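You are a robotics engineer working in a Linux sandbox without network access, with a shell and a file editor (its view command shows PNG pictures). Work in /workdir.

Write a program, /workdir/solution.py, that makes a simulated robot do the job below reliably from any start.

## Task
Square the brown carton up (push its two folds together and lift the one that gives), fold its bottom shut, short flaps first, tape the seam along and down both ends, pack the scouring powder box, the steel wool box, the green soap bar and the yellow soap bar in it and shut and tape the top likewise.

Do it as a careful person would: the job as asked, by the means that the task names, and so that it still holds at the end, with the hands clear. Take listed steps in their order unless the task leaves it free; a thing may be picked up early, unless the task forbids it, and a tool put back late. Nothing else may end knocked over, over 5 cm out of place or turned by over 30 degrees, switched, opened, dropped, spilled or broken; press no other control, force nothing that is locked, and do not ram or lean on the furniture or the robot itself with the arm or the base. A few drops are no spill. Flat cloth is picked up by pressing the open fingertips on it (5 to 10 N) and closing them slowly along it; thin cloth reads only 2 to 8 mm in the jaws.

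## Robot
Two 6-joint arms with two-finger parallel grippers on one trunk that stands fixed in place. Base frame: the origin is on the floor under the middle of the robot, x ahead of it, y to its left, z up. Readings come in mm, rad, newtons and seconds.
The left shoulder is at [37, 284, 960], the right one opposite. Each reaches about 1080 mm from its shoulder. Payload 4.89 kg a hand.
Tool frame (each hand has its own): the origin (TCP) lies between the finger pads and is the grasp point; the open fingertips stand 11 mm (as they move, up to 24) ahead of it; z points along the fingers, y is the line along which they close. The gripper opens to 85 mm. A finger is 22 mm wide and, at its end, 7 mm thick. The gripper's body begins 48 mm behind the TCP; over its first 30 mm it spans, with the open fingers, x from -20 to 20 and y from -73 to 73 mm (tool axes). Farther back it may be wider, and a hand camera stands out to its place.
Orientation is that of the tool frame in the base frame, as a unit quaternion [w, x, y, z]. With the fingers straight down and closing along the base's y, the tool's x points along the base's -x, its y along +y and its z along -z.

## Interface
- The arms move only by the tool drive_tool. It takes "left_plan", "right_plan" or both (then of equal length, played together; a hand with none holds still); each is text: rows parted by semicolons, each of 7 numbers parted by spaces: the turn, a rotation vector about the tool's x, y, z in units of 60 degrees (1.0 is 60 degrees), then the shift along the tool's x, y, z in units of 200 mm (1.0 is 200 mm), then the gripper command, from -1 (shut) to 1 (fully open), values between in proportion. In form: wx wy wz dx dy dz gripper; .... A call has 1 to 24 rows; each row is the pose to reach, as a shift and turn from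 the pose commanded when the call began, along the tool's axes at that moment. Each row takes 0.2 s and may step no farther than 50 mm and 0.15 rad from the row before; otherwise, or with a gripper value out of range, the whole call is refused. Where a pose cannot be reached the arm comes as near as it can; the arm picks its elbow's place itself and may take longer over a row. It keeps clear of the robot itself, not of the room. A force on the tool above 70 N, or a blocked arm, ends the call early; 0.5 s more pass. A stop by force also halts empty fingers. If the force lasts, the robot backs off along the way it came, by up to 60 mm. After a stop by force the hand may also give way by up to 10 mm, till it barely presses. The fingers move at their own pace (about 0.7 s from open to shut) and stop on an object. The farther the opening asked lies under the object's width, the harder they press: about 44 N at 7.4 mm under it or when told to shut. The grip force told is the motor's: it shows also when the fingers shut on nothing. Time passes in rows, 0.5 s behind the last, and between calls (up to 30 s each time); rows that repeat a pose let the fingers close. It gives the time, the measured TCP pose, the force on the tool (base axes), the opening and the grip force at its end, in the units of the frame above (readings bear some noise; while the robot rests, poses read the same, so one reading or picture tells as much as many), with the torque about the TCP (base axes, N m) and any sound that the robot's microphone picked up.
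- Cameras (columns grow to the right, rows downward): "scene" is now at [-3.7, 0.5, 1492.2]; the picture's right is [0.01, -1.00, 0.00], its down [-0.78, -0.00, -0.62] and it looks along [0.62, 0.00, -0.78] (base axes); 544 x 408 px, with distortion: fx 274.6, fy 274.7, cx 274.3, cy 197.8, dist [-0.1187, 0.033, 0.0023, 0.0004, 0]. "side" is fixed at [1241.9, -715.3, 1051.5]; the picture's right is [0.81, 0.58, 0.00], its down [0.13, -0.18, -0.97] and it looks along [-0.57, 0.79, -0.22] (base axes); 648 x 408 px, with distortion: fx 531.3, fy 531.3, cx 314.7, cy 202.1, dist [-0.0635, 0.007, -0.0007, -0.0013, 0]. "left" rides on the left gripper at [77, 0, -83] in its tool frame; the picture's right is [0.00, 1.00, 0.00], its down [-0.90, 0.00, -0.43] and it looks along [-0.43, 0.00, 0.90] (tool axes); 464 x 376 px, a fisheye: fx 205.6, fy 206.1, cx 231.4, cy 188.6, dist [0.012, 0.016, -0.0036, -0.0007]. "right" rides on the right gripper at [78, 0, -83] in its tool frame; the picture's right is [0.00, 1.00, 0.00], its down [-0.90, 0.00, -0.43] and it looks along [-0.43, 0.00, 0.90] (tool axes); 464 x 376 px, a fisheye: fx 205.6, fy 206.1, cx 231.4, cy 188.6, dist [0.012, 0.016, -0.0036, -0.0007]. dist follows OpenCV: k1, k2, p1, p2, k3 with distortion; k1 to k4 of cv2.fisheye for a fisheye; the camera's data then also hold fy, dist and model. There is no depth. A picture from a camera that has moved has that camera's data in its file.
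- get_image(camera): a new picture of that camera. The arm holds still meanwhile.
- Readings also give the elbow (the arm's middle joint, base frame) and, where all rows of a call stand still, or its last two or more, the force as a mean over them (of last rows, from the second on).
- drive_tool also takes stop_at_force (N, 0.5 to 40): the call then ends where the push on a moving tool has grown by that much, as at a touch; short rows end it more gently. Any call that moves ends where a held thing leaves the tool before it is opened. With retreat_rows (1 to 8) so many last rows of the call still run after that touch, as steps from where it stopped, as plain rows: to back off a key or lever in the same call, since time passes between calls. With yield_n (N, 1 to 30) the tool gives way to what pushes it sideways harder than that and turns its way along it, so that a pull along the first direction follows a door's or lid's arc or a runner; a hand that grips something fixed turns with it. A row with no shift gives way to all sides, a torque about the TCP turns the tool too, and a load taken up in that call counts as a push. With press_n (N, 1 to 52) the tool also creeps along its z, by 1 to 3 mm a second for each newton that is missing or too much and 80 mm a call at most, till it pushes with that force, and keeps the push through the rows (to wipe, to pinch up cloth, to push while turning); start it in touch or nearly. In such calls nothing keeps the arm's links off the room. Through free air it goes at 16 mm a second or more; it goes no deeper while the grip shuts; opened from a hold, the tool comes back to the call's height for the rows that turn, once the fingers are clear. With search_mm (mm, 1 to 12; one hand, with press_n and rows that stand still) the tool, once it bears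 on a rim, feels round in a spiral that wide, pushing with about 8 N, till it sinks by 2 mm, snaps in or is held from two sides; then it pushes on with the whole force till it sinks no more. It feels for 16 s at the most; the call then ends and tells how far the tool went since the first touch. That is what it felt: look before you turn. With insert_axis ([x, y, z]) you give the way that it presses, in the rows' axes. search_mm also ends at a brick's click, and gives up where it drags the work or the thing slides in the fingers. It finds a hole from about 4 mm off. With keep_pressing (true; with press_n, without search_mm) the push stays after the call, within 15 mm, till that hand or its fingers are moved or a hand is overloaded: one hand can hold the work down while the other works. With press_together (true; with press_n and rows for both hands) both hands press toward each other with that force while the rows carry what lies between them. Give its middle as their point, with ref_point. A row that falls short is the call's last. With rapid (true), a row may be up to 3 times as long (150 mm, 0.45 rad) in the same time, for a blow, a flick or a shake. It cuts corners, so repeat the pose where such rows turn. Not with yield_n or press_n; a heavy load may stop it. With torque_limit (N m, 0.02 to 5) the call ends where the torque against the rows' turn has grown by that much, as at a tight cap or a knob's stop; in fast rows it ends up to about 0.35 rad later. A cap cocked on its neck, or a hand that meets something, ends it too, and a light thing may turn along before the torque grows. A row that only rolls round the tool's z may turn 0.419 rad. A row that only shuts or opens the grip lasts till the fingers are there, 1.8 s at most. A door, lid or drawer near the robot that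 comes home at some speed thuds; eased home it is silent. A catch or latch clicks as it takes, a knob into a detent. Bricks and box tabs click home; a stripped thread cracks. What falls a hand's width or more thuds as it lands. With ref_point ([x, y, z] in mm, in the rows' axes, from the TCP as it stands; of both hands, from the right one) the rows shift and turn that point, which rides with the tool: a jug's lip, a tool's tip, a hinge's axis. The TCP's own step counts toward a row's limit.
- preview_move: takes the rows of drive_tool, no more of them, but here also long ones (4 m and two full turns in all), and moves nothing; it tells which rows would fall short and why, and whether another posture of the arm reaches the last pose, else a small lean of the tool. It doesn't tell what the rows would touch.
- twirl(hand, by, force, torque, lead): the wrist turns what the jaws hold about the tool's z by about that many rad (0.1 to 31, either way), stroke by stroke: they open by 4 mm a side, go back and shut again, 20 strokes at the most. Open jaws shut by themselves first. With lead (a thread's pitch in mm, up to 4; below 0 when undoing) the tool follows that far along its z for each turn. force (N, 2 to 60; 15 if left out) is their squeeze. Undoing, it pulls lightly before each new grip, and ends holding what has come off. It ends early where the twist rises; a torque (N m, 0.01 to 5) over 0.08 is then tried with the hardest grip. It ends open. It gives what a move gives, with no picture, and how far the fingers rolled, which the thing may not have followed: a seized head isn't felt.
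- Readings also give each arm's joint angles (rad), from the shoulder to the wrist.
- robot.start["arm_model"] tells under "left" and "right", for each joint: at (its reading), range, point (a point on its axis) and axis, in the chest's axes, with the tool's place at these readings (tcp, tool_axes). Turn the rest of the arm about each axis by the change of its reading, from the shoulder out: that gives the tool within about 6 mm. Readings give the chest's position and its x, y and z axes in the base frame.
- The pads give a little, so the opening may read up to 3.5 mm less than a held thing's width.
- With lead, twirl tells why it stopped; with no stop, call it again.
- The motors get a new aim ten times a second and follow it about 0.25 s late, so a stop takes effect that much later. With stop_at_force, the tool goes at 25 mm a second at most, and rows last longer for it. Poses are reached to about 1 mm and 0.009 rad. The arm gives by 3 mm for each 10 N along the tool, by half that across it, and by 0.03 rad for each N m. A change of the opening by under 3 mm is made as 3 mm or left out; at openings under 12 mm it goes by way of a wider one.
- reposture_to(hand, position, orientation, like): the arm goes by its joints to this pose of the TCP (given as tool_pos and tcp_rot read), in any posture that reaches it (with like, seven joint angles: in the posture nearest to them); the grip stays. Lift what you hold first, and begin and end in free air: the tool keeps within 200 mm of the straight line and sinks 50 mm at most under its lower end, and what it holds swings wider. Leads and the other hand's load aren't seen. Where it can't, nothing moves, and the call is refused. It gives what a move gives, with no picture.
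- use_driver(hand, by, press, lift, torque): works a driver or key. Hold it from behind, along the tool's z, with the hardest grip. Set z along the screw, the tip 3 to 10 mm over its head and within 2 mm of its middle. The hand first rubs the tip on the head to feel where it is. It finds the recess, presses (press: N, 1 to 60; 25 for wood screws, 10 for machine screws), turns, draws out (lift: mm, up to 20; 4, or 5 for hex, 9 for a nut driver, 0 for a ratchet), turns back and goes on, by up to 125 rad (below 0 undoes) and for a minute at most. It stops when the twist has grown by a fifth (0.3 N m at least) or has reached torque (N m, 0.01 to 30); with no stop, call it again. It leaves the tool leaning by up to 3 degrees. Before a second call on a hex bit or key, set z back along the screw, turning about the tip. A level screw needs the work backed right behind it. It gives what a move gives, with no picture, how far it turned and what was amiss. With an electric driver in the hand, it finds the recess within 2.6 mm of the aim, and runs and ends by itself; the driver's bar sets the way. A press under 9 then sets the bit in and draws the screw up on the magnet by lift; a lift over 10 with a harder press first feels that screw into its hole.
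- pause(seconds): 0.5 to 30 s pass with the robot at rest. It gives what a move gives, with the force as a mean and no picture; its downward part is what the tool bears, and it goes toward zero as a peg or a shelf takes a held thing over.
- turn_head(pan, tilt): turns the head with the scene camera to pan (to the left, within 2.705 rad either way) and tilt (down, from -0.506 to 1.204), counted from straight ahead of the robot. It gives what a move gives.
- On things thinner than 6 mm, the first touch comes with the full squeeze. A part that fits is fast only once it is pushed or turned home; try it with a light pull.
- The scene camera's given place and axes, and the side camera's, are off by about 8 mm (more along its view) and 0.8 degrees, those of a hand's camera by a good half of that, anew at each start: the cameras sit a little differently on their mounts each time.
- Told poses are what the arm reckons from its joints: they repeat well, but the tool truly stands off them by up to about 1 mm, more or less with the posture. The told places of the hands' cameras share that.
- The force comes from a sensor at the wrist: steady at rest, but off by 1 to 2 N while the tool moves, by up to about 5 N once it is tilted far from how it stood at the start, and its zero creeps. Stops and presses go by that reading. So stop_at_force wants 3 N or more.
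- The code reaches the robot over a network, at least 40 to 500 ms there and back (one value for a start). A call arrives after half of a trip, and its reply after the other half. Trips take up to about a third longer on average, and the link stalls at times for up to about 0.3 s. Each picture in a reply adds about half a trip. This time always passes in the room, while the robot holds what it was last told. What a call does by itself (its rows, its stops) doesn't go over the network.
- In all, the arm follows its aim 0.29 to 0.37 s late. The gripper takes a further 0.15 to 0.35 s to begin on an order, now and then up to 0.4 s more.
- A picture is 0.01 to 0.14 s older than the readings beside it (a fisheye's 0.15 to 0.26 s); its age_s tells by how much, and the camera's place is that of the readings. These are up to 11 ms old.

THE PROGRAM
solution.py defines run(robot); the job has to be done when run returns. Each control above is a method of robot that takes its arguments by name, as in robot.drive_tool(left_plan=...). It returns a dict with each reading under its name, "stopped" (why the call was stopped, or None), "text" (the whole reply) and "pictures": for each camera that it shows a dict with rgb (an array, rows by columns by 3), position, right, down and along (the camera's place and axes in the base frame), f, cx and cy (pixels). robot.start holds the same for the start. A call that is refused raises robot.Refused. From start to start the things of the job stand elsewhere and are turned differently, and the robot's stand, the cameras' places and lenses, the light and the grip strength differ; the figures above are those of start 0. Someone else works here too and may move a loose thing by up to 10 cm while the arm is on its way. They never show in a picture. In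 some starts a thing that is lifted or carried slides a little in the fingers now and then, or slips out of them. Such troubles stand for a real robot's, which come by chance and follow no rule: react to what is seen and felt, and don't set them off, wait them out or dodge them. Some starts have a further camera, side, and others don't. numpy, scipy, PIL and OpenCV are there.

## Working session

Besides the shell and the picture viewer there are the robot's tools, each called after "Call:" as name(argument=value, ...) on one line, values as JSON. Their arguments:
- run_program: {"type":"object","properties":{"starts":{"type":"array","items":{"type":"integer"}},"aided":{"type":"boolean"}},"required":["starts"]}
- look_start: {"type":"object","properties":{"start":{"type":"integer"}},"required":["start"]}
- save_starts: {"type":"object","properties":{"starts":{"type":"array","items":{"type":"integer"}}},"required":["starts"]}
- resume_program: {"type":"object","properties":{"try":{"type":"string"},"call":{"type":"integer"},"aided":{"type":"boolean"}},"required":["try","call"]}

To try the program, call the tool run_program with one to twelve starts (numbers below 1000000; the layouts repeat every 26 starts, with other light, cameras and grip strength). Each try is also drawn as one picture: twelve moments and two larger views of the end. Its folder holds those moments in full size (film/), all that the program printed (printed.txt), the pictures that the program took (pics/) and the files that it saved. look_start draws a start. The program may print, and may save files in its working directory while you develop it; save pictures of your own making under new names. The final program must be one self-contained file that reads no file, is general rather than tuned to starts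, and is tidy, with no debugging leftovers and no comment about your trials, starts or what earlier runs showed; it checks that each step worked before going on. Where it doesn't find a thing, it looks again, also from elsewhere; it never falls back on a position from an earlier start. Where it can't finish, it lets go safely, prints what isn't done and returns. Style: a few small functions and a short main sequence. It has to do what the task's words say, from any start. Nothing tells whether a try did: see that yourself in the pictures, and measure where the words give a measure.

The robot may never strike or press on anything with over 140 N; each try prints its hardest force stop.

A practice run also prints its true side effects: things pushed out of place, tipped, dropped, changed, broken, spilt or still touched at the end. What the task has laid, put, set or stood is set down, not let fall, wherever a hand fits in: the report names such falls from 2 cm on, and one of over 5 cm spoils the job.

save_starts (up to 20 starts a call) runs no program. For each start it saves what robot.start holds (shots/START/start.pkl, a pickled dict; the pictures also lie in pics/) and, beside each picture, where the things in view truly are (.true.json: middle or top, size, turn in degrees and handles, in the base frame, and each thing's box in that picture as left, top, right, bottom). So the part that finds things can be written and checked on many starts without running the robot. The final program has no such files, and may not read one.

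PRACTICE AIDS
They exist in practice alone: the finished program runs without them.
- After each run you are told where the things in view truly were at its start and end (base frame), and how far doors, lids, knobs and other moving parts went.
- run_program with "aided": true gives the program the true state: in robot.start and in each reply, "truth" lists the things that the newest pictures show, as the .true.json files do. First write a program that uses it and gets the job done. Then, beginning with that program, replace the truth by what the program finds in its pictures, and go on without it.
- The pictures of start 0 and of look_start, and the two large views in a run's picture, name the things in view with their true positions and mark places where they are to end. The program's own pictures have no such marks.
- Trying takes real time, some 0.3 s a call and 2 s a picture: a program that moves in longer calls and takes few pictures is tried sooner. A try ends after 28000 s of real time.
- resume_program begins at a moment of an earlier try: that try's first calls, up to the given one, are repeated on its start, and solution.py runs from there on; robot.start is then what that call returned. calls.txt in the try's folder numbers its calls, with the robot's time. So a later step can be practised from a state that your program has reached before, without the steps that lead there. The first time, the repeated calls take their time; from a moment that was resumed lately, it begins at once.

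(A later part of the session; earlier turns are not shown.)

View /workdir/tmp/a.png

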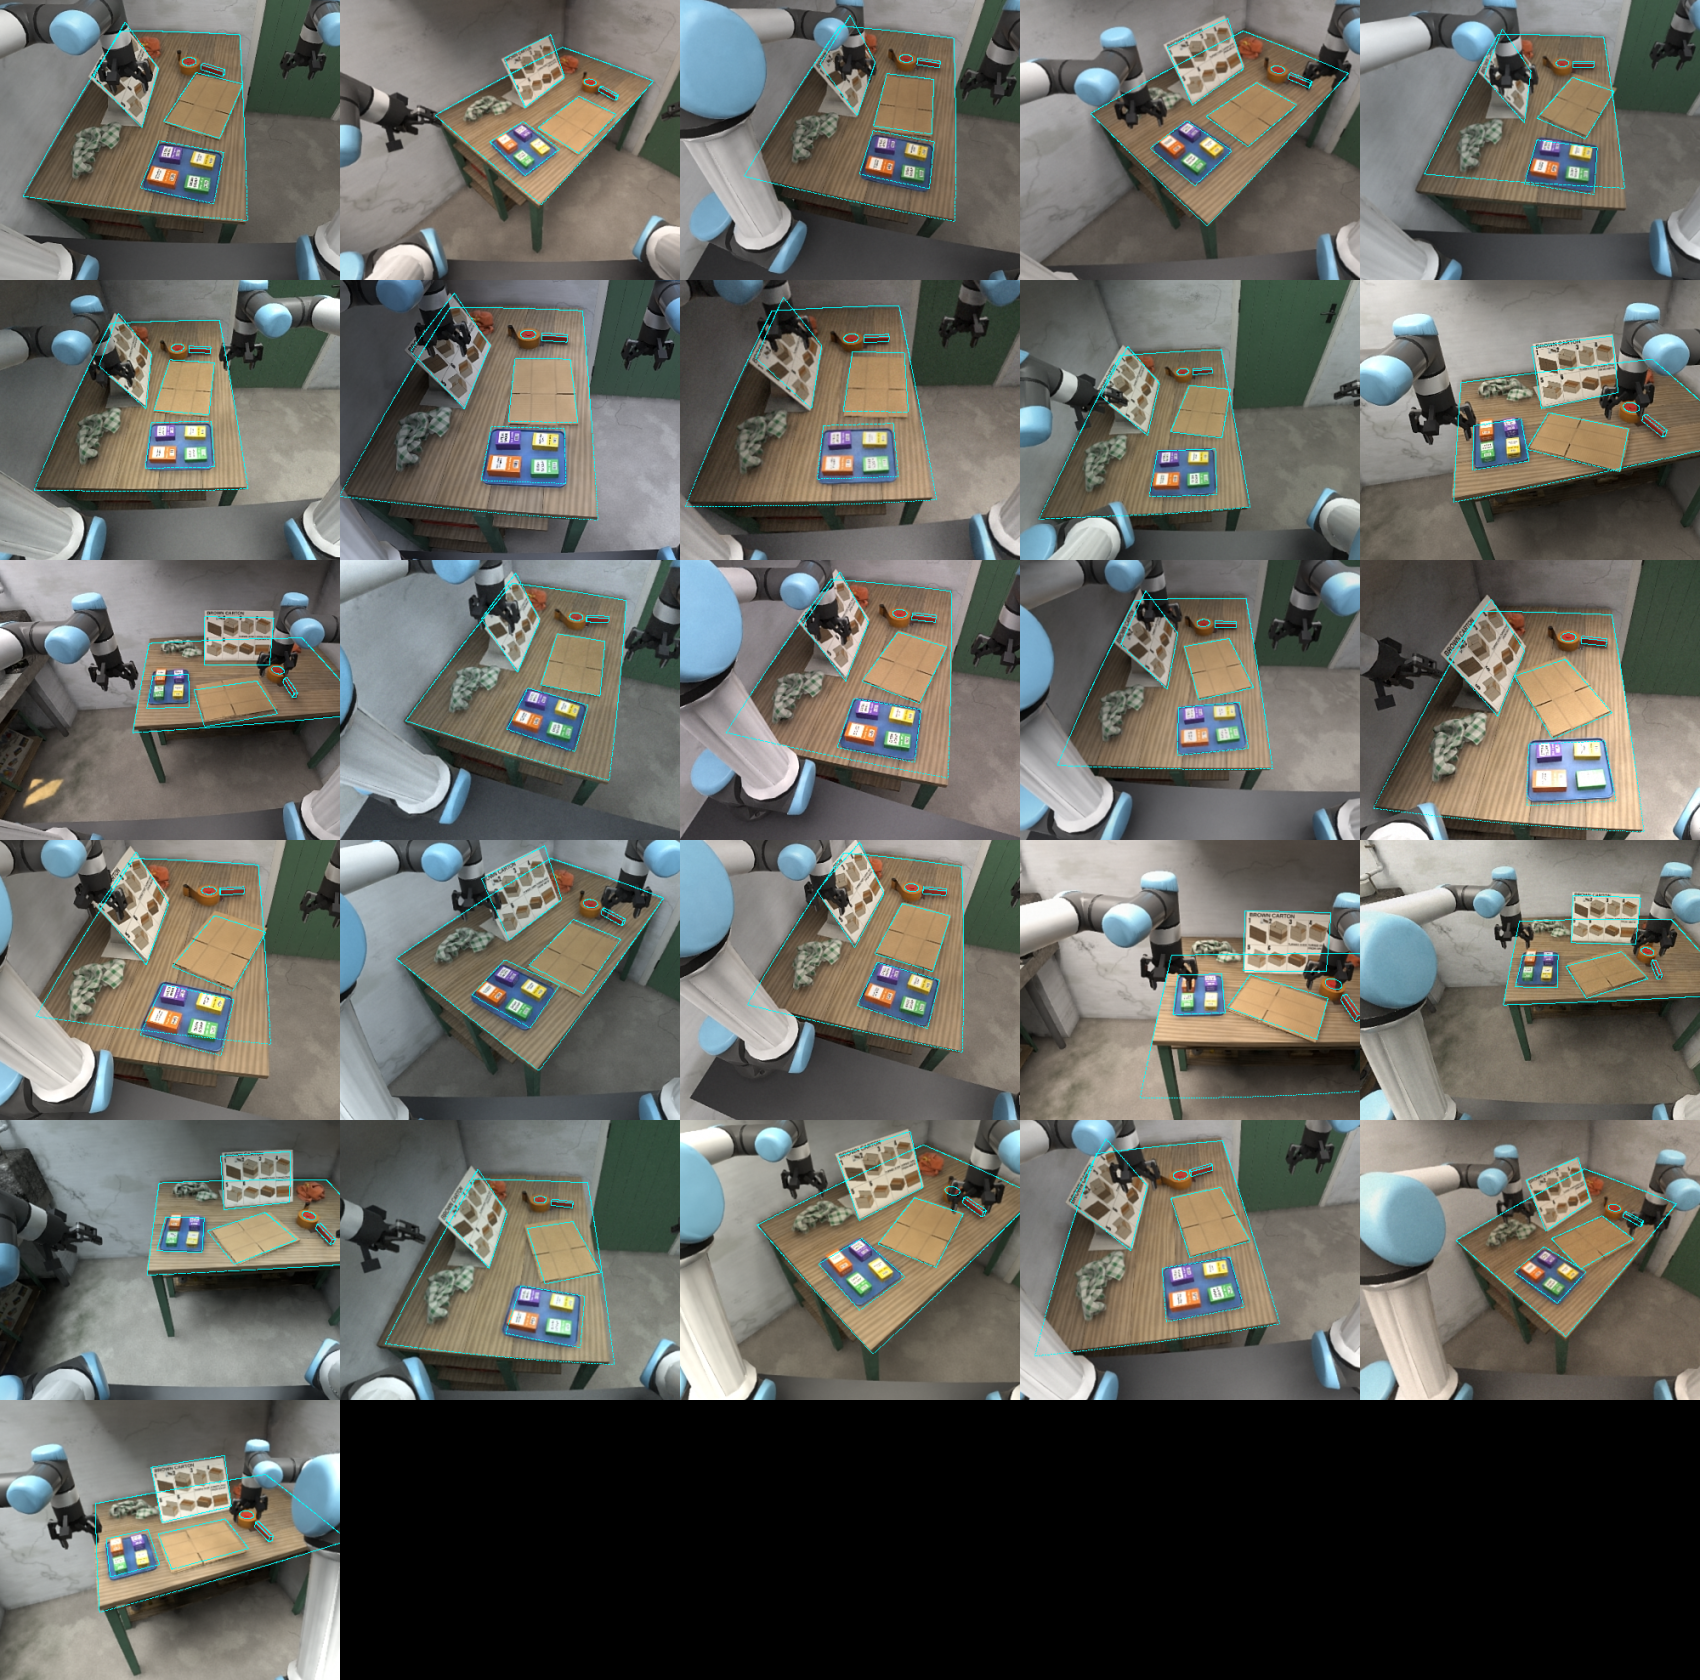

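```bash
cd /workdir && ls && cat mk.sh && cat src/a_geo.py src/b_vis.py
```

```text
__pycache__
dev
mk.sh
pics
runs
shots
solution.py
src
start0
tmp
#!/bin/bash
cd /workdir; cat src/*.py dev/dbg.py dev/$1.py > solution.py; python3 -m py_compile solution.py
"""Erects a flat carton, tapes its bottom, packs four goods in it and tapes its top.

Lengths are in mm and angles in degrees, except for joint angles. Poses are 4 x 4 matrices.
"""
import itertools

import cv2
import numpy as np
from numpy.linalg import inv, norm
from scipy.ndimage import gaussian_filter1d
from scipy.spatial.transform import Rotation

# ---------------------------------------------------------------- geometry

X, Y, Z = np.eye(3)


def sind(angle):
    return np.sin(np.radians(angle))


def cosd(angle):
    return np.cos(np.radians(angle))


def unit(v):
    return np.asarray(v, float) / (norm(v, axis=-1, keepdims=True) + 1e-12)


def shift(*offset):
    T = np.eye(4)
    T[:3, 3] = np.ravel(offset)
    return T


def turn(axis, angle, about=(0, 0, 0)):
    T = np.eye(4)
    T[:3, :3] = cv2.Rodrigues(unit(axis) * np.radians(angle))[0]
    T[:3, 3] = about - T[:3, :3] @ about
    return T


def pose(place, z, x):
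    """The frame at a place with the given z axis and an x axis as near to x as can be."""
    z, y = unit(z), unit(np.cross(z, x))
    T = shift(place)
    T[:3, :3] = np.transpose([np.cross(y, z), y, z])
    return T


def level(x, y, z, yaw):
    return shift(x, y, z) @ turn(Z, yaw)


def yaw_of(T):
    return np.degrees(np.arctan2(T[..., 1, 0], T[..., 0, 0]))


def at(T, points):
    return np.asarray(points, float) @ T[:3, :3].T + T[:3, 3]


def rotvec(T):
    return Rotation.from_matrix(T[:3, :3]).as_rotvec()


def gap(A, B):
    """Distance and angle between two poses."""
    return norm(A[:3, 3] - B[:3, 3]), np.degrees(norm(rotvec(inv(A) @ B)))


def between(A, B, share):
    T = shift(A[:3, 3] + share * (B[:3, 3] - A[:3, 3]))
    T[:3, :3] = A[:3, :3] @ cv2.Rodrigues(share * rotvec(inv(A) @ B))[0]
    return T


def plate(corner, one, other):
    return np.asarray(corner, float) + np.array([[0, 0], [1, 0], [1, 1], [0, 1]]) @ np.array([one, other])


def disc(x, y, z, radius):
    return np.array([(x + radius * cosd(a), y + radius * sind(a), z) for a in range(0, 360, 20)])


def block(low, high):
    """The top and the four sides of a box."""
    a, b, c = np.diag(np.subtract(high, low))
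    return [plate(high, -a, -b), plate(low, a, c), plate(low, b, c), plate(high, -a, -c), plate(high, -b, -c)]


# ---------------------------------------------------------------- pictures


def ramp(value, low, high):
    return np.clip((value - low) / (high - low), 0, 1)


class Picture:
    """A camera picture that can be read at points of the room."""

    def __init__(self, data, correction=(0, 0, 0)):
        self.data = data
        self.axes = np.array([data['right'], data['down'], data['along']])
        self.eye = data['position'] + correction @ self.axes
        self.rgb = cv2.GaussianBlur(np.asarray(data['rgb'], np.float32), (0, 0), 0.6) / 255

    def project(self, points):
        ray = (points - self.eye) @ self.axes.T
        k, across = self.data['dist'], norm(ray[..., :2], axis=-1) + 1e-9
        off = np.arctan2(across, ray[..., 2])
        if self.data['model'] == 'fisheye':
            scale = off * np.polyval([*k[::-1], 1], off ** 2) / across
            x, y = ray[..., 0] * scale, ray[..., 1] * scale
            seen = off < 1.09
        else:
            a, b = (ray[..., i] / np.maximum(ray[..., 2], 1) for i in (0, 1))
            r2 = a * a + b * b
            scale = np.polyval([k[4], k[1], k[0], 1], r2)
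            x = a * scale + 2 * k[2] * a * b + k[3] * (r2 + 2 * a * a)
            y = b * scale + 2 * k[3] * a * b + k[2] * (r2 + 2 * b * b)
            seen = off < 1.05
        pixel = np.stack([self.data['cx'] + self.data['f'] * x, self.data['cy'] + self.data['fy'] * y], -1)
        return np.where(seen[..., None], pixel, -9).astype(np.float32)

    def colours(self, points):
        """Colours at a two-dimensional array of points; NaN outside the picture."""
        return cv2.remap(self.rgb, self.project(points), None, cv2.INTER_LINEAR, borderValue=(np.nan,) * 3)


def hsv(colours):
    return np.moveaxis(cv2.cvtColor(np.nan_to_num(colours), cv2.COLOR_RGB2HSV), -1, 0)


def tint(hue, width, saturation):
    """A measure from 0 to 1 of how well colours have a hue and at least a saturation."""
    def likeness(colours):
        h, s, v = hsv(colours)
        return (ramp(abs((h - hue + 180) % 360 - 180), 1.4 * width, 0.6 * width)
                * ramp(s, saturation - 0.08, saturation + 0.08) * ramp(v, 0.06, 0.14))
    return likeness


RED, AMBER, BLUE, BROWN = tint(0, 11, 0.5), tint(33, 12, 0.56), tint(216, 16, 0.36), tint(32, 20, 0.22)


def dark(colours):
    return ramp(hsv(colours)[2], 0.55, 0.3)


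def robot_grey(colours):
    _, s, v = hsv(colours)
    return ramp(v, 0.3, 0.2) * ramp(s * v, 0.09, 0.05)


def card(colours):
    """Brown that is lighter and fuller than most of the brown in view, which is the table's."""
    _, s, v = hsv(colours)
    brown = BROWN(colours)
    common = brown >= min(0.5, brown.max())
    return brown * ramp(s / (np.median(s[common]) + 0.01) + v / (np.median(v[common]) + 0.01), 1.9, 2.4)


def white(colours):
    _, s, v = hsv(colours)
    return ramp(s, 0.3, 0.18) * ramp(v, 0.4, 0.6)


CELL = 4
GROUND = np.stack(np.meshgrid(np.arange(100, 1900, CELL), np.arange(-1100, 1000, CELL), 0, indexing='ij'), -1)[:, :, 0]


def spot(pictures, height, patches, yaws, near=(800, 0), within=800):
    """Finds a level pattern of patches (likeness, outline, weight); gives its score and x, y, yaw."""
    reach = int(max(norm(outline[:, :2], axis=1).max() for _, outline, _ in patches) / CELL) + 2
    i, j = np.nonzero(norm(GROUND[..., :2] - near[:2], axis=-1) < within + reach * CELL)
    ground = GROUND[i.min():i.max(), j.min():j.max()]
    allowed = norm(ground[..., :2] - near[:2], axis=-1) < within
    views = [picture.colours(ground + height * Z) for picture in pictures]
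    weights = [1 - robot_grey(view) for view in views]
    maps = {like: np.float32(sum(like(v) * w for v, w in zip(views, weights)) / np.maximum(sum(weights), 0.5))
            for like, _, _ in patches}
    best = (-np.inf, None)
    for yaw in yaws:
        kernels = {like: 0 for like in maps}
        for like, outline, weight in patches:
            corners = np.int32((at(turn(Z, yaw), outline)[:, 1::-1] / CELL + reach) * 16)
            mask = cv2.fillPoly(np.zeros((2 * reach + 1,) * 2, np.float32), [corners], 1, shift=4)
            kernels[like] += mask * weight / mask.sum()
        score = sum(cv2.filter2D(maps[like], -1, kernels[like], borderType=cv2.BORDER_CONSTANT) for like in maps)
        score *= allowed
        if score.max() > best[0]:
            best = (score.max(), np.array([*ground.reshape(-1, 3)[score.argmax(), :2], yaw], float))
    return best


def edge_points(faces, counts):
    """Points along the faces' edges, the edges' directions and the middles of their faces."""
    starts, ends = np.vstack(faces), np.vstack([np.roll(face, -1, 0) for face in faces])
    middles = np.vstack([face * 0 + face.mean(0) for face in faces])
    edge = np.repeat(np.arange(len(starts)), counts)
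    share = np.concatenate([(np.arange(n) + 0.5) / n for n in counts])[:, None]
    return starts[edge] + share * (ends - starts)[edge], (ends - starts)[edge], middles[edge]


def hidden(points, eye, faces):
    """Which points lie behind one of the faces."""
    result = np.zeros(len(points), bool)
    for face in faces:
        normal = unit(np.cross(face[1] - face[0], face[2] - face[1]))
        behind = (points - face[0]) @ normal * np.sign((eye - face[0]) @ normal) < -1
        sides = (points - eye) @ unit(np.cross(face - eye, np.roll(face, -1, 0) - eye)).T
        result |= behind & ((sides > 0.3).all(1) | (sides < -0.3).all(1))
    return result


OFFSETS = np.arange(-90, 91) * 0.0025


def edge_profiles(picture, points, normals, like, contrast):
    """For each edge point, how much each offset along its outward normal looks like that edge."""
    reach = norm(points - picture.eye, axis=1)[:, None, None] * OFFSETS[:, None]
    colours = picture.colours(points[:, None] + normals[:, None] * reach)
    inner, outer = np.roll(colours, 3, 1), np.roll(colours, -3, 1)
    change = np.log((inner + 0.05) / (outer + 0.05))
    light = change.mean(-1, keepdims=True)
    step = np.tanh(3 * abs(light[..., 0]) + 6 * norm(change - light, axis=-1))
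    profiles = np.nan_to_num(like(inner) * (contrast * step + (1 - contrast) * (1 - like(outer))))
    profiles[:, :4] = profiles[:, -4:] = 0
    return profiles


def fit(pictures, shape, guess, spread, like, contrast=0.0, pitch=8):
    """Adjusts the numbers of shape(*numbers), a list of faces, till its edges lie on the pictures' edges.

    Gives the mean edge score and the numbers.
    """
    numbers, spread = np.array(guess, float), np.array(spread, float)
    draws = np.random.default_rng(0).standard_normal((8, 600, len(numbers)))
    counts = np.concatenate([np.ceil(norm(f - np.roll(f, -1, 0), axis=1) / pitch) for f in shape(*numbers)])
    counts = np.maximum(counts, 1).astype(int)
    for scale in (1, 0.4, 0.12):
        faces = shape(*numbers)
        points, ways, middles = edge_points(faces, counts)
        slopes = np.stack([edge_points(shape(*numbers + 0.01 * d), counts)[0] - points for d in np.diag(spread)], -1)
        profiles, gains = [], []
        for picture in pictures:
            ray = points - picture.eye
            normals = unit(np.cross(ray, ways))
            normals *= np.sign(np.sum(normals * (points - middles), 1, keepdims=True))
            seen = ~hidden(points + 2.5 * unit(middles - points), picture.eye, faces)
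            seen &= np.isfinite(picture.colours(points[None])[0, :, 0])
            if seen.any():
                profiles.append(edge_profiles(picture, points[seen], normals[seen], like, contrast))
                gains.append(np.einsum('mi,mik->mk', normals / norm(ray, axis=1, keepdims=True), slopes)[seen])
        if not profiles:
            return 0.0, numbers
        profiles, gains = np.vstack(profiles), np.vstack(gains) * 100 / 0.0025
        mean, root = np.zeros(len(numbers)), scale * np.eye(len(numbers))
        for draw in draws:
            tries = mean + draw @ root.T
            blurred = gaussian_filter1d(profiles, 0.7 + 0.2 * np.median(norm(gains @ root, axis=1)), axis=1)
            index = np.clip(np.rint(tries @ gains.T).astype(int) + 90, 0, 180)
            score = blurred[np.arange(len(gains)), index].mean(1)
            score -= 0.002 * np.sum(((numbers - guess) / spread + tries) ** 2, 1)
            best = tries[np.argsort(-score)[:40]]
            mean = best.mean(0)
            root = np.linalg.cholesky(np.atleast_2d(np.cov(best.T)) + 0.08 * root @ root.T)
        numbers += mean * spread
    index = np.clip(np.rint(gains @ mean).astype(int) + 90, 2, 178)
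    return np.max([profiles[np.arange(len(gains)), index + d] for d in (-2, 0, 2)], 0).mean(), numbers
```

```bash
cd /workdir && cat src/c_things.py src/d_arm.py src/e_bot.py
```

```text
# ---------------------------------------------------------------- what the things look like

PADS = [face for side in (43.2, -43.2) for face in (
    np.array([(x, side, z) for x, z in ((11, -25.3), (11, 6.7), (8, 11), (-8, 11), (-11, 6.7), (-11, -25.3))]),
    plate((11, side, -25.3), (0, 0.16 * side, 0), (0, 0, 32)))]

GOODS = {'scouring powder box': (tint(22, 9, 0.55), (100, 55, 38)),
         'steel wool box': (tint(268, 22, 0.33), (80, 55, 36)),
         'green soap bar': (tint(135, 25, 0.33), (85, 52, 30)),
         'yellow soap bar': (tint(54, 10, 0.42), (85, 52, 30))}
TABLE, TRAY, FLAT = (1200, 800, 0), (210, 260, 13), (370, 253, 8)
LEAFLET = plate((-210, 0, 0), (420, 0, 0), (0, 124, 265))
TRAY_FLOOR = 4

# The tape gun lies on its side plate; x points to its head, z is up.
HUB, ROLLER = np.array([36, 7, 55.0]), np.array([141.5, -50.5, 29])
HANDLE = block((-152, -29, 14), (-27, -9, 44))
GUN = HANDLE + [disc(*HUB, 37)]


def rectangle(length, width, z=0):
    return plate((-length / 2, -width / 2, z), (length, 0, 0), (0, width, 0))


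def box(size):
    return block((-size[0] / 2, -size[1] / 2, 0), (size[0] / 2, size[1] / 2, size[2]))


def patch(like, length, width, margin):
    """The pattern of a rectangle that has a look which its surroundings lack."""
    share = length * width / ((length + 2 * margin) * (width + 2 * margin))
    return [(like, rectangle(length, width), 1 / (1 - share)),
            (like, rectangle(length + 2 * margin, width + 2 * margin), -1 / (1 - share))]


def best_fit(pictures, shape, guess, spread, like, **options):
    """The best of several fits from guesses round the given one."""
    guesses = guess + np.random.default_rng(1).standard_normal((5, len(guess))) * spread * 0.8
    return max((fit(pictures, shape, g, spread, like, **options) for g in [guess, *guesses]), key=lambda f: f[0])


def camera_correction(picture, tool):
    """How far a hand camera truly sits from its told place, in its own axes, judged by the open finger pads."""
    score, offset = best_fit([picture], lambda *offset: [at(tool @ shift(offset), face) for face in PADS],
                             np.zeros(3), (4, 4, 5), dark, contrast=1, pitch=2)
    return score, picture.axes @ tool[:3, :3] @ -offset


def settle(pictures, faces, height, guess, spread, like, **options):
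    """Fits the faces of a rigid thing that stands at a height; gives the edge score and its frame."""
    score, (x, y, yaw) = best_fit(pictures, lambda x, y, yaw: [at(level(x, y, height, yaw), f) for f in faces],
                                  guess, spread, like, **options)
    return score, level(x, y, height, yaw)


def find_table(pictures, table):
    _, guess = spot(pictures, table, patch(BROWN, *TABLE[:2], 60), range(0, 180, 3), (950, 0), 700)
    return settle(pictures, [rectangle(*TABLE)], table, guess, (20, 20, 2), BROWN, contrast=0.5, pitch=25)


def find_leaflet(pictures, table):
    foot = [(white, plate((-205, 0, 0), (410, 0, 0), (0, 20, 0)), 1),
            (BROWN, plate((-250, -30, 0), (500, 0, 0), (0, 22, 0)), 1)]
    _, guess = spot(pictures, table[2, 3] + 5, foot, range(0, 360, 4), table[:3, 3], 280)
    return settle(pictures, [LEAFLET], table[2, 3], guess, (25, 25, 4), white, contrast=0.7, pitch=15)


def find_tray(pictures, table):
    _, guess = spot(pictures, table[2, 3] + 8, patch(BLUE, *TRAY[:2], 25), range(0, 180, 6), table[:3, 3], 650)
    return settle(pictures, [rectangle(*TRAY)], table[2, 3], guess, (12, 12, 5), BLUE)


def find_flat_carton(pictures, height, near, within):
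    """The flat carton's frame has its origin on fold A, the one nearer to the slots, and x toward fold C."""
    _, guess = spot(pictures, height + 8, patch(card, *FLAT[:2], 25), range(0, 180, 5), near, within)
    score, middle = settle(pictures, [rectangle(*FLAT)], height, guess, (14, 14, 5), BROWN, contrast=1)

    def slots(frame):
        across = [[(150 + d, y, 9) for d in range(-14, 15)] for y in (*range(-115, -55, 4), *range(58, 118, 4))]
        light = np.vstack([picture.colours(at(frame, across)).mean(-1) for picture in pictures])
        return np.nansum(np.minimum(1 - light.min(1) / np.minimum(light[:, 0], light[:, -1]), 0.4))

    return score, max((middle @ turn(Z, a) @ shift(-FLAT[0] / 2, 0, 0) for a in (0, 180)), key=slots)


def find_gun(pictures, height, near, within):
    pattern = [(RED, disc(*HUB, 32), 0.5), (AMBER, disc(*HUB, 54), 0.5), (AMBER, disc(*HUB, 37), -0.25),
               (RED, plate((-150, -36, 0), (120, 0, 0), (0, 34, 0)), 0.5)]
    _, guess = spot(pictures, height + 50, pattern, range(0, 360, 8), near, within)
    return settle(pictures, GUN, height, guess, (10, 10, 8), RED, pitch=4)


# ---------------------------------------------------------------- the arms' shape and reach

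L, R = 'left', 'right'
OTHER = {L: R, R: L}
MIRROR = {L: np.array([1, -1, 1]), R: np.ones(3)}
SHOULDER = np.array([60, -420, 960])
UPPER_ARM, FOREARM, WRIST_ASIDE, WRIST_ON, HAND = 425, 392, 134, 100, 242
JOINT_RANGE = np.array([[-1.2, -1.0, 0.0, -1.1, 0.15, -3.05], [1.6, 1.9, 2.8, 4.7, 2.9, 3.05]])
HAND_CAMERA = pose((77, 0, -83), (-0.43, 0, 0.9), Y)


def ahead(opening):
    """How far the fingertips stand ahead of the TCP."""
    return np.interp(opening, [0, 20, 40, 60, 85], [24, 23.5, 21.3, 18, 11])


def dot(a, b):
    return np.sum(a * b, -1)


def arm_plane(swing):
    zero = 0 * swing
    return np.stack([np.cos(swing), np.sin(swing), zero], -1), np.stack([-np.sin(swing), np.cos(swing), zero], -1)


def joints_for(side, T):
    """Joint angles for tool poses, and the slack in reach and joint range (below 0: not reachable)."""
    x, z, place = (T[..., :3, i] * MIRROR[side] for i in (0, 2, 3))
    wrist = place - HAND * z - SHOULDER
    radius = np.maximum(norm(wrist[..., :2], axis=-1), WRIST_ASIDE)
    swing = np.arctan2(wrist[..., 1], wrist[..., 0]) - np.arcsin(WRIST_ASIDE / radius)
    out, aside = arm_plane(swing)
    link = unit(np.cross(z, aside))
    end = wrist - WRIST_ON * link - WRIST_ASIDE * aside
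    bend = np.arccos(np.clip((dot(end, end) - UPPER_ARM ** 2 - FOREARM ** 2) / (2 * UPPER_ARM * FOREARM), -1, 1))
    lift = np.arctan2(dot(end, out), end[..., 2]) - np.angle(UPPER_ARM + FOREARM * np.exp(1j * bend))
    nod = (lift + bend + np.arctan2(link[..., 2], dot(link, out)) + 1.33) % (2 * np.pi) - 1.33
    roll = np.arctan2(dot(np.cross(x, link), z), -dot(link, x))
    joints = np.stack([swing, lift, bend, nod, np.arccos(np.clip(dot(z, aside), -1, 1)), roll], -1)
    in_range = np.minimum(joints - JOINT_RANGE[0], JOINT_RANGE[1] - joints).min(-1)
    return joints, np.min([UPPER_ARM + FOREARM - 1 - norm(end, axis=-1), 200 * in_range, radius - 200], 0)


def links(side, joints):
    """Tool poses for joint angles, and the centres of the spheres that cover the arm."""
    swing, lift, bend, nod, tilt, roll = np.moveaxis(joints[..., None], -2, 0)
    out, aside = arm_plane(swing[..., 0])
    upper, fore, link = (np.sin(a) * out + np.cos(a) * Z for a in (lift, lift + bend, lift + bend - nod + np.pi / 2))
    elbow = SHOULDER + UPPER_ARM * upper
    end = elbow + FOREARM * fore
    z = np.cross(aside, link) * np.sin(tilt) + aside * np.cos(tilt)
    x = -link * np.cos(roll) - np.cross(z, link) * np.sin(roll)
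    x, z, place = (v * MIRROR[side] for v in (x, z, end + WRIST_ASIDE * aside + WRIST_ON * link + HAND * z))
    T = np.zeros(x.shape[:-1] + (4, 4)) + np.eye(4)
    T[..., :3, :] = np.stack([x, np.cross(z, x), z, place], -1)
    centres = ([elbow + 145 * aside - d * upper for d in (0, 90, 180)] + [end - d * fore for d in range(65, 400, 65)]
               + [end + d * aside for d in (-10, 55)] + [end + WRIST_ASIDE * aside + d * link for d in (-15, 45)])
    return T, np.stack(centres, -2) * MIRROR[side]


ARM_RADII = [75, 60, 55, 45, 45, 45, 45, 55, 62, 50, 45, 50, 45]


def hand_spheres(opening):
    """Rows of x, y, z and radius in the tool frame: first the fingers, then the body, the wrist and the camera."""
    half, tip = opening / 2, ahead(opening)
    finger = [(6, half + 4, tip - 5, 5), (-6, half + 4, tip - 5, 5), (0, half + 6, tip - 24, 10),
              (0, half + 14, tip - 48, 15), (0, 48 + half / 5, -60, 18), (0, 20, -66, 22)]
    return np.array([(x, y * s, z, r) for x, y, z, r in finger for s in (1, -1)]
                    + [(0, 0, z, 43) for z in (-110, -155, -200)]
                    + [(0, 0, -255, 50), (85, 0, -92, 27), (55, 0, -118, 18), (-48, 0, -107, 25)])


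def body(side, joints, opening, load=()):
    """Centres and radii of the spheres that cover an arm, its hand and what that holds."""
    T, arm = links(side, joints)
    hand = np.vstack([hand_spheres(opening), *load])
    centres = hand[:, :3] @ np.swapaxes(T[..., :3, :3], -1, -2) + T[..., None, :3, 3]
    return np.concatenate([centres, arm], -2), np.r_[hand[:, 3], ARM_RADII]


def clearance(spheres, solids):
    """The least distance from spheres to solids, each given as frame, low corner, high corner."""
    least = np.inf
    for frame, low, high in solids:
        local = at(inv(frame), spheres[0])
        beyond = np.maximum(np.subtract(low, local), local - high)
        least = np.minimum(least, norm(np.maximum(beyond, 0), axis=-1) + np.minimum(beyond.max(-1), 0) - spheres[1])
    return least.min(-1)


def separation(one, other):
    squares = dot(one[0], one[0])[..., None] + dot(other[0], other[0])[..., None, :]
    distances = np.sqrt(abs(squares - 2 * one[0] @ np.swapaxes(other[0], -1, -2)))
    return (distances - one[1][:, None] - other[1]).min((-1, -2))


def search(merit, mean, spread, rounds=6, count=150):
    """Looks for the numbers with the highest merit by ever narrower sampling; gives merit and numbers."""
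    random = np.random.default_rng(0)
    best, root = np.array([mean], float), np.diag(spread)
    for _ in range(rounds):
        tries = np.vstack([best, best[:3].mean(0) + random.standard_normal((count, len(spread))) @ root.T])
        merits = merit(tries)
        best = tries[np.argsort(-merits)[:count // 10]]
        root = np.linalg.cholesky(0.8 * np.atleast_2d(np.cov(best.T)) + 0.2 * root @ root.T)
    return merits.max(), best[0]


def polyline(corners, steps):
    shares = np.linspace(0, 1, steps + 1)[1:, None]
    points = corners[..., :-1, None, :] + shares * np.diff(corners, axis=-2)[..., None, :]
    return points.reshape(corners.shape[:-2] + (-1, corners.shape[-1]))


def route(start, goal, room):
    """Joint angles that lead from start to goal such that room(joints), the clearance, stays ample; or None."""
    ends = room(np.array([start, goal]))
    lever = np.array([700, 700, 500, 300, 300, 120])

    def corners(detours):
        via = detours[:, :12].reshape(-1, 2, 6) + detours[:, None, 12:18]
        via += [start, goal] + np.clip(detours[:, 18:, None], 0, 1) * [goal - start, start - goal]
        return np.concatenate([via[:, :1] * 0 + start, via, via[:, :1] * 0 + goal], 1)

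    def lack(path):
        wanted = [min(e, 35) + norm((path - q) * lever, axis=-1) / 6 for e, q in zip(ends, (start, goal))]
        return np.maximum(np.minimum(np.minimum(*wanted), 35) - room(path), 0).max(-1)

    def merit(detours):
        way = corners(detours)
        return -norm(np.diff(way, axis=1) * lever, axis=-1).sum(1) - 40 * lack(polyline(way, 12))

    straight = np.r_[np.zeros(18), 0.3, 0.3]
    for wide, rounds in ((0, 0), (0.12, 8), (0.3, 14), (0.5, 20)):
        detour = search(merit, straight, [wide / 2] * 12 + [wide] * 6 + [0.3] * 2, rounds)[1] if wide else straight
        path = polyline(corners(detour[None])[0], 40)
        if lack(path) < 5 or wide and room(path).min() > min(12, ends.min() - 3):
            return path
    return None


# ---------------------------------------------------------------- driving the robot


class Trouble(Exception):
    """A step did not work."""


class Slipped(Trouble):
    """A held thing has left the hand."""


class Bot:
    """The robot, with the poses last commanded and what is known of the things round it."""

    def __init__(self, robot):
        self.robot, self.reply = robot, robot.start
        self.aim = {side: self.tool(side) for side in (L, R)}
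        self.opening = {side: min(85, self.width(side)) for side in (L, R)}
        self.load = {L: (), R: ()}
        self.corrections = dict.fromkeys((L, R, 'scene'), (0, 0, 0))
        self.solids = {}
        self.sounds = ''
        self.table = None

    def tool(self, side):
        T = shift(self.reply[side + '_tool_pos'])
        T[:3, :3] = Rotation.from_quat(np.roll(self.reply[side + '_tcp_rot'], -1)).as_matrix()
        return T

    def width(self, side):
        return self.reply[side + '_gripper_width']

    def force(self, side):
        return np.array(self.reply[side + '_wrist_force'])

    def look(self, camera):
        return Picture(self.robot.get_image(camera=camera)['pictures'][camera], self.corrections[camera])

    def drive(self, rows, **options):
        """One call of drive_tool; rows holds a list of poses for each hand that moves."""
        def text(side, T):
            step = inv(self.aim[side]) @ T
            numbers = (*rotvec(step) / np.radians(60), *step[:3, 3] / 200, self.opening[side] / 42.5 - 1)
            return ' '.join(f'{n:.5f}' for n in numbers)

        plans = {side + '_plan': '; '.join(text(side, T) for T in poses) for side, poses in rows.items()}
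        self.reply = self.robot.drive_tool(**plans, **options)
        self.sounds += self.reply.get('heard', '')
        stopped = self.reply['stopped'] or next((key for key in self.reply if 'out of reach' in key), '')
        for side in (L, R):
            self.aim[side] = self.tool(side) if stopped else rows.get(side, [self.aim[side]])[-1]
        return stopped

    def move(self, paths, openings=(), pace=45, hold=0, **options):
        """Takes hands together through their poses, at pace mm a row. Tells whether a touch ended it."""
        self.opening.update(openings)
        paths = {side: [self.aim[side], *np.reshape(path, (-1, 4, 4))] for side, path in paths.items()}
        rows = {side: [] for side in paths}
        for legs in zip(*(zip(path, path[1:]) for path in paths.values())):
            count = 1 + int(np.max([np.divide(gap(*leg), (pace, min(8.2, pace / 3))) for leg in legs]))
            for side, leg in zip(paths, legs):
                rows[side] += [between(*leg, (i + 1) / count) for i in range(count)]
        rows = {side: poses + poses[-1:] * hold for side, poses in rows.items()}
        while any(rows.values()):
            stopped, done = self.drive({side: poses[:24] for side, poses in rows.items()}, **options), 24
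            if 'as much as was asked' in stopped:
                return True
            if 'held thing left' in stopped:
                if any(len(self.load[side]) and side + ' hand' in stopped for side in (L, R)):
                    raise Slipped('a thing slipped out of the hand')
                done = int(stopped.split()[3]) - 1
            elif stopped:
                raise Trouble(stopped)
            rows = {side: poses[done:] for side, poses in rows.items()}
        return False

    def grip(self, side, opening):
        self.move({side: self.aim[side]}, {side: opening}, hold=2)
        return self.width(side)

    def back_off(self, *sides, by=60):
        self.move({side: self.aim[side] @ shift(0, 0, -by) for side in sides})

    def room(self, side, joints, opening=None, without=()):
        """The clearance of an arm at these joint angles from all things and from the other arm."""
        other = OTHER[side]
        spheres = body(side, joints, self.opening[side] if opening is None else opening, self.load[side])
        others = body(other, joints_for(other, self.aim[other])[0], self.opening[other], self.load[other])
        solids = [solid for name, parts in self.solids.items() if name not in without for solid in parts]
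        return np.minimum(clearance(spheres, solids), separation(spheres, others))

    def travel(self, side, goal, opening=None):
        """Takes a hand through free air to a pose."""
        if opening is not None:
            self.opening[side] = opening
        (start, end), slack = joints_for(side, np.array([self.aim[side], goal]))
        path = route(start, end, lambda joints: self.room(side, joints)) if slack[1] >= 0 else None
        if path is None:
            raise Trouble(f'there is no free way for the {side} arm')
        poses, kept = links(side, path)[0], [self.aim[side]]
        for T, after in zip(poses, poses[1:]):
            if max(np.divide(gap(kept[-1], after), (45, 8.2))) >= 1:
                kept.append(T)
        self.move({side: kept[1:] + [goal]})
```

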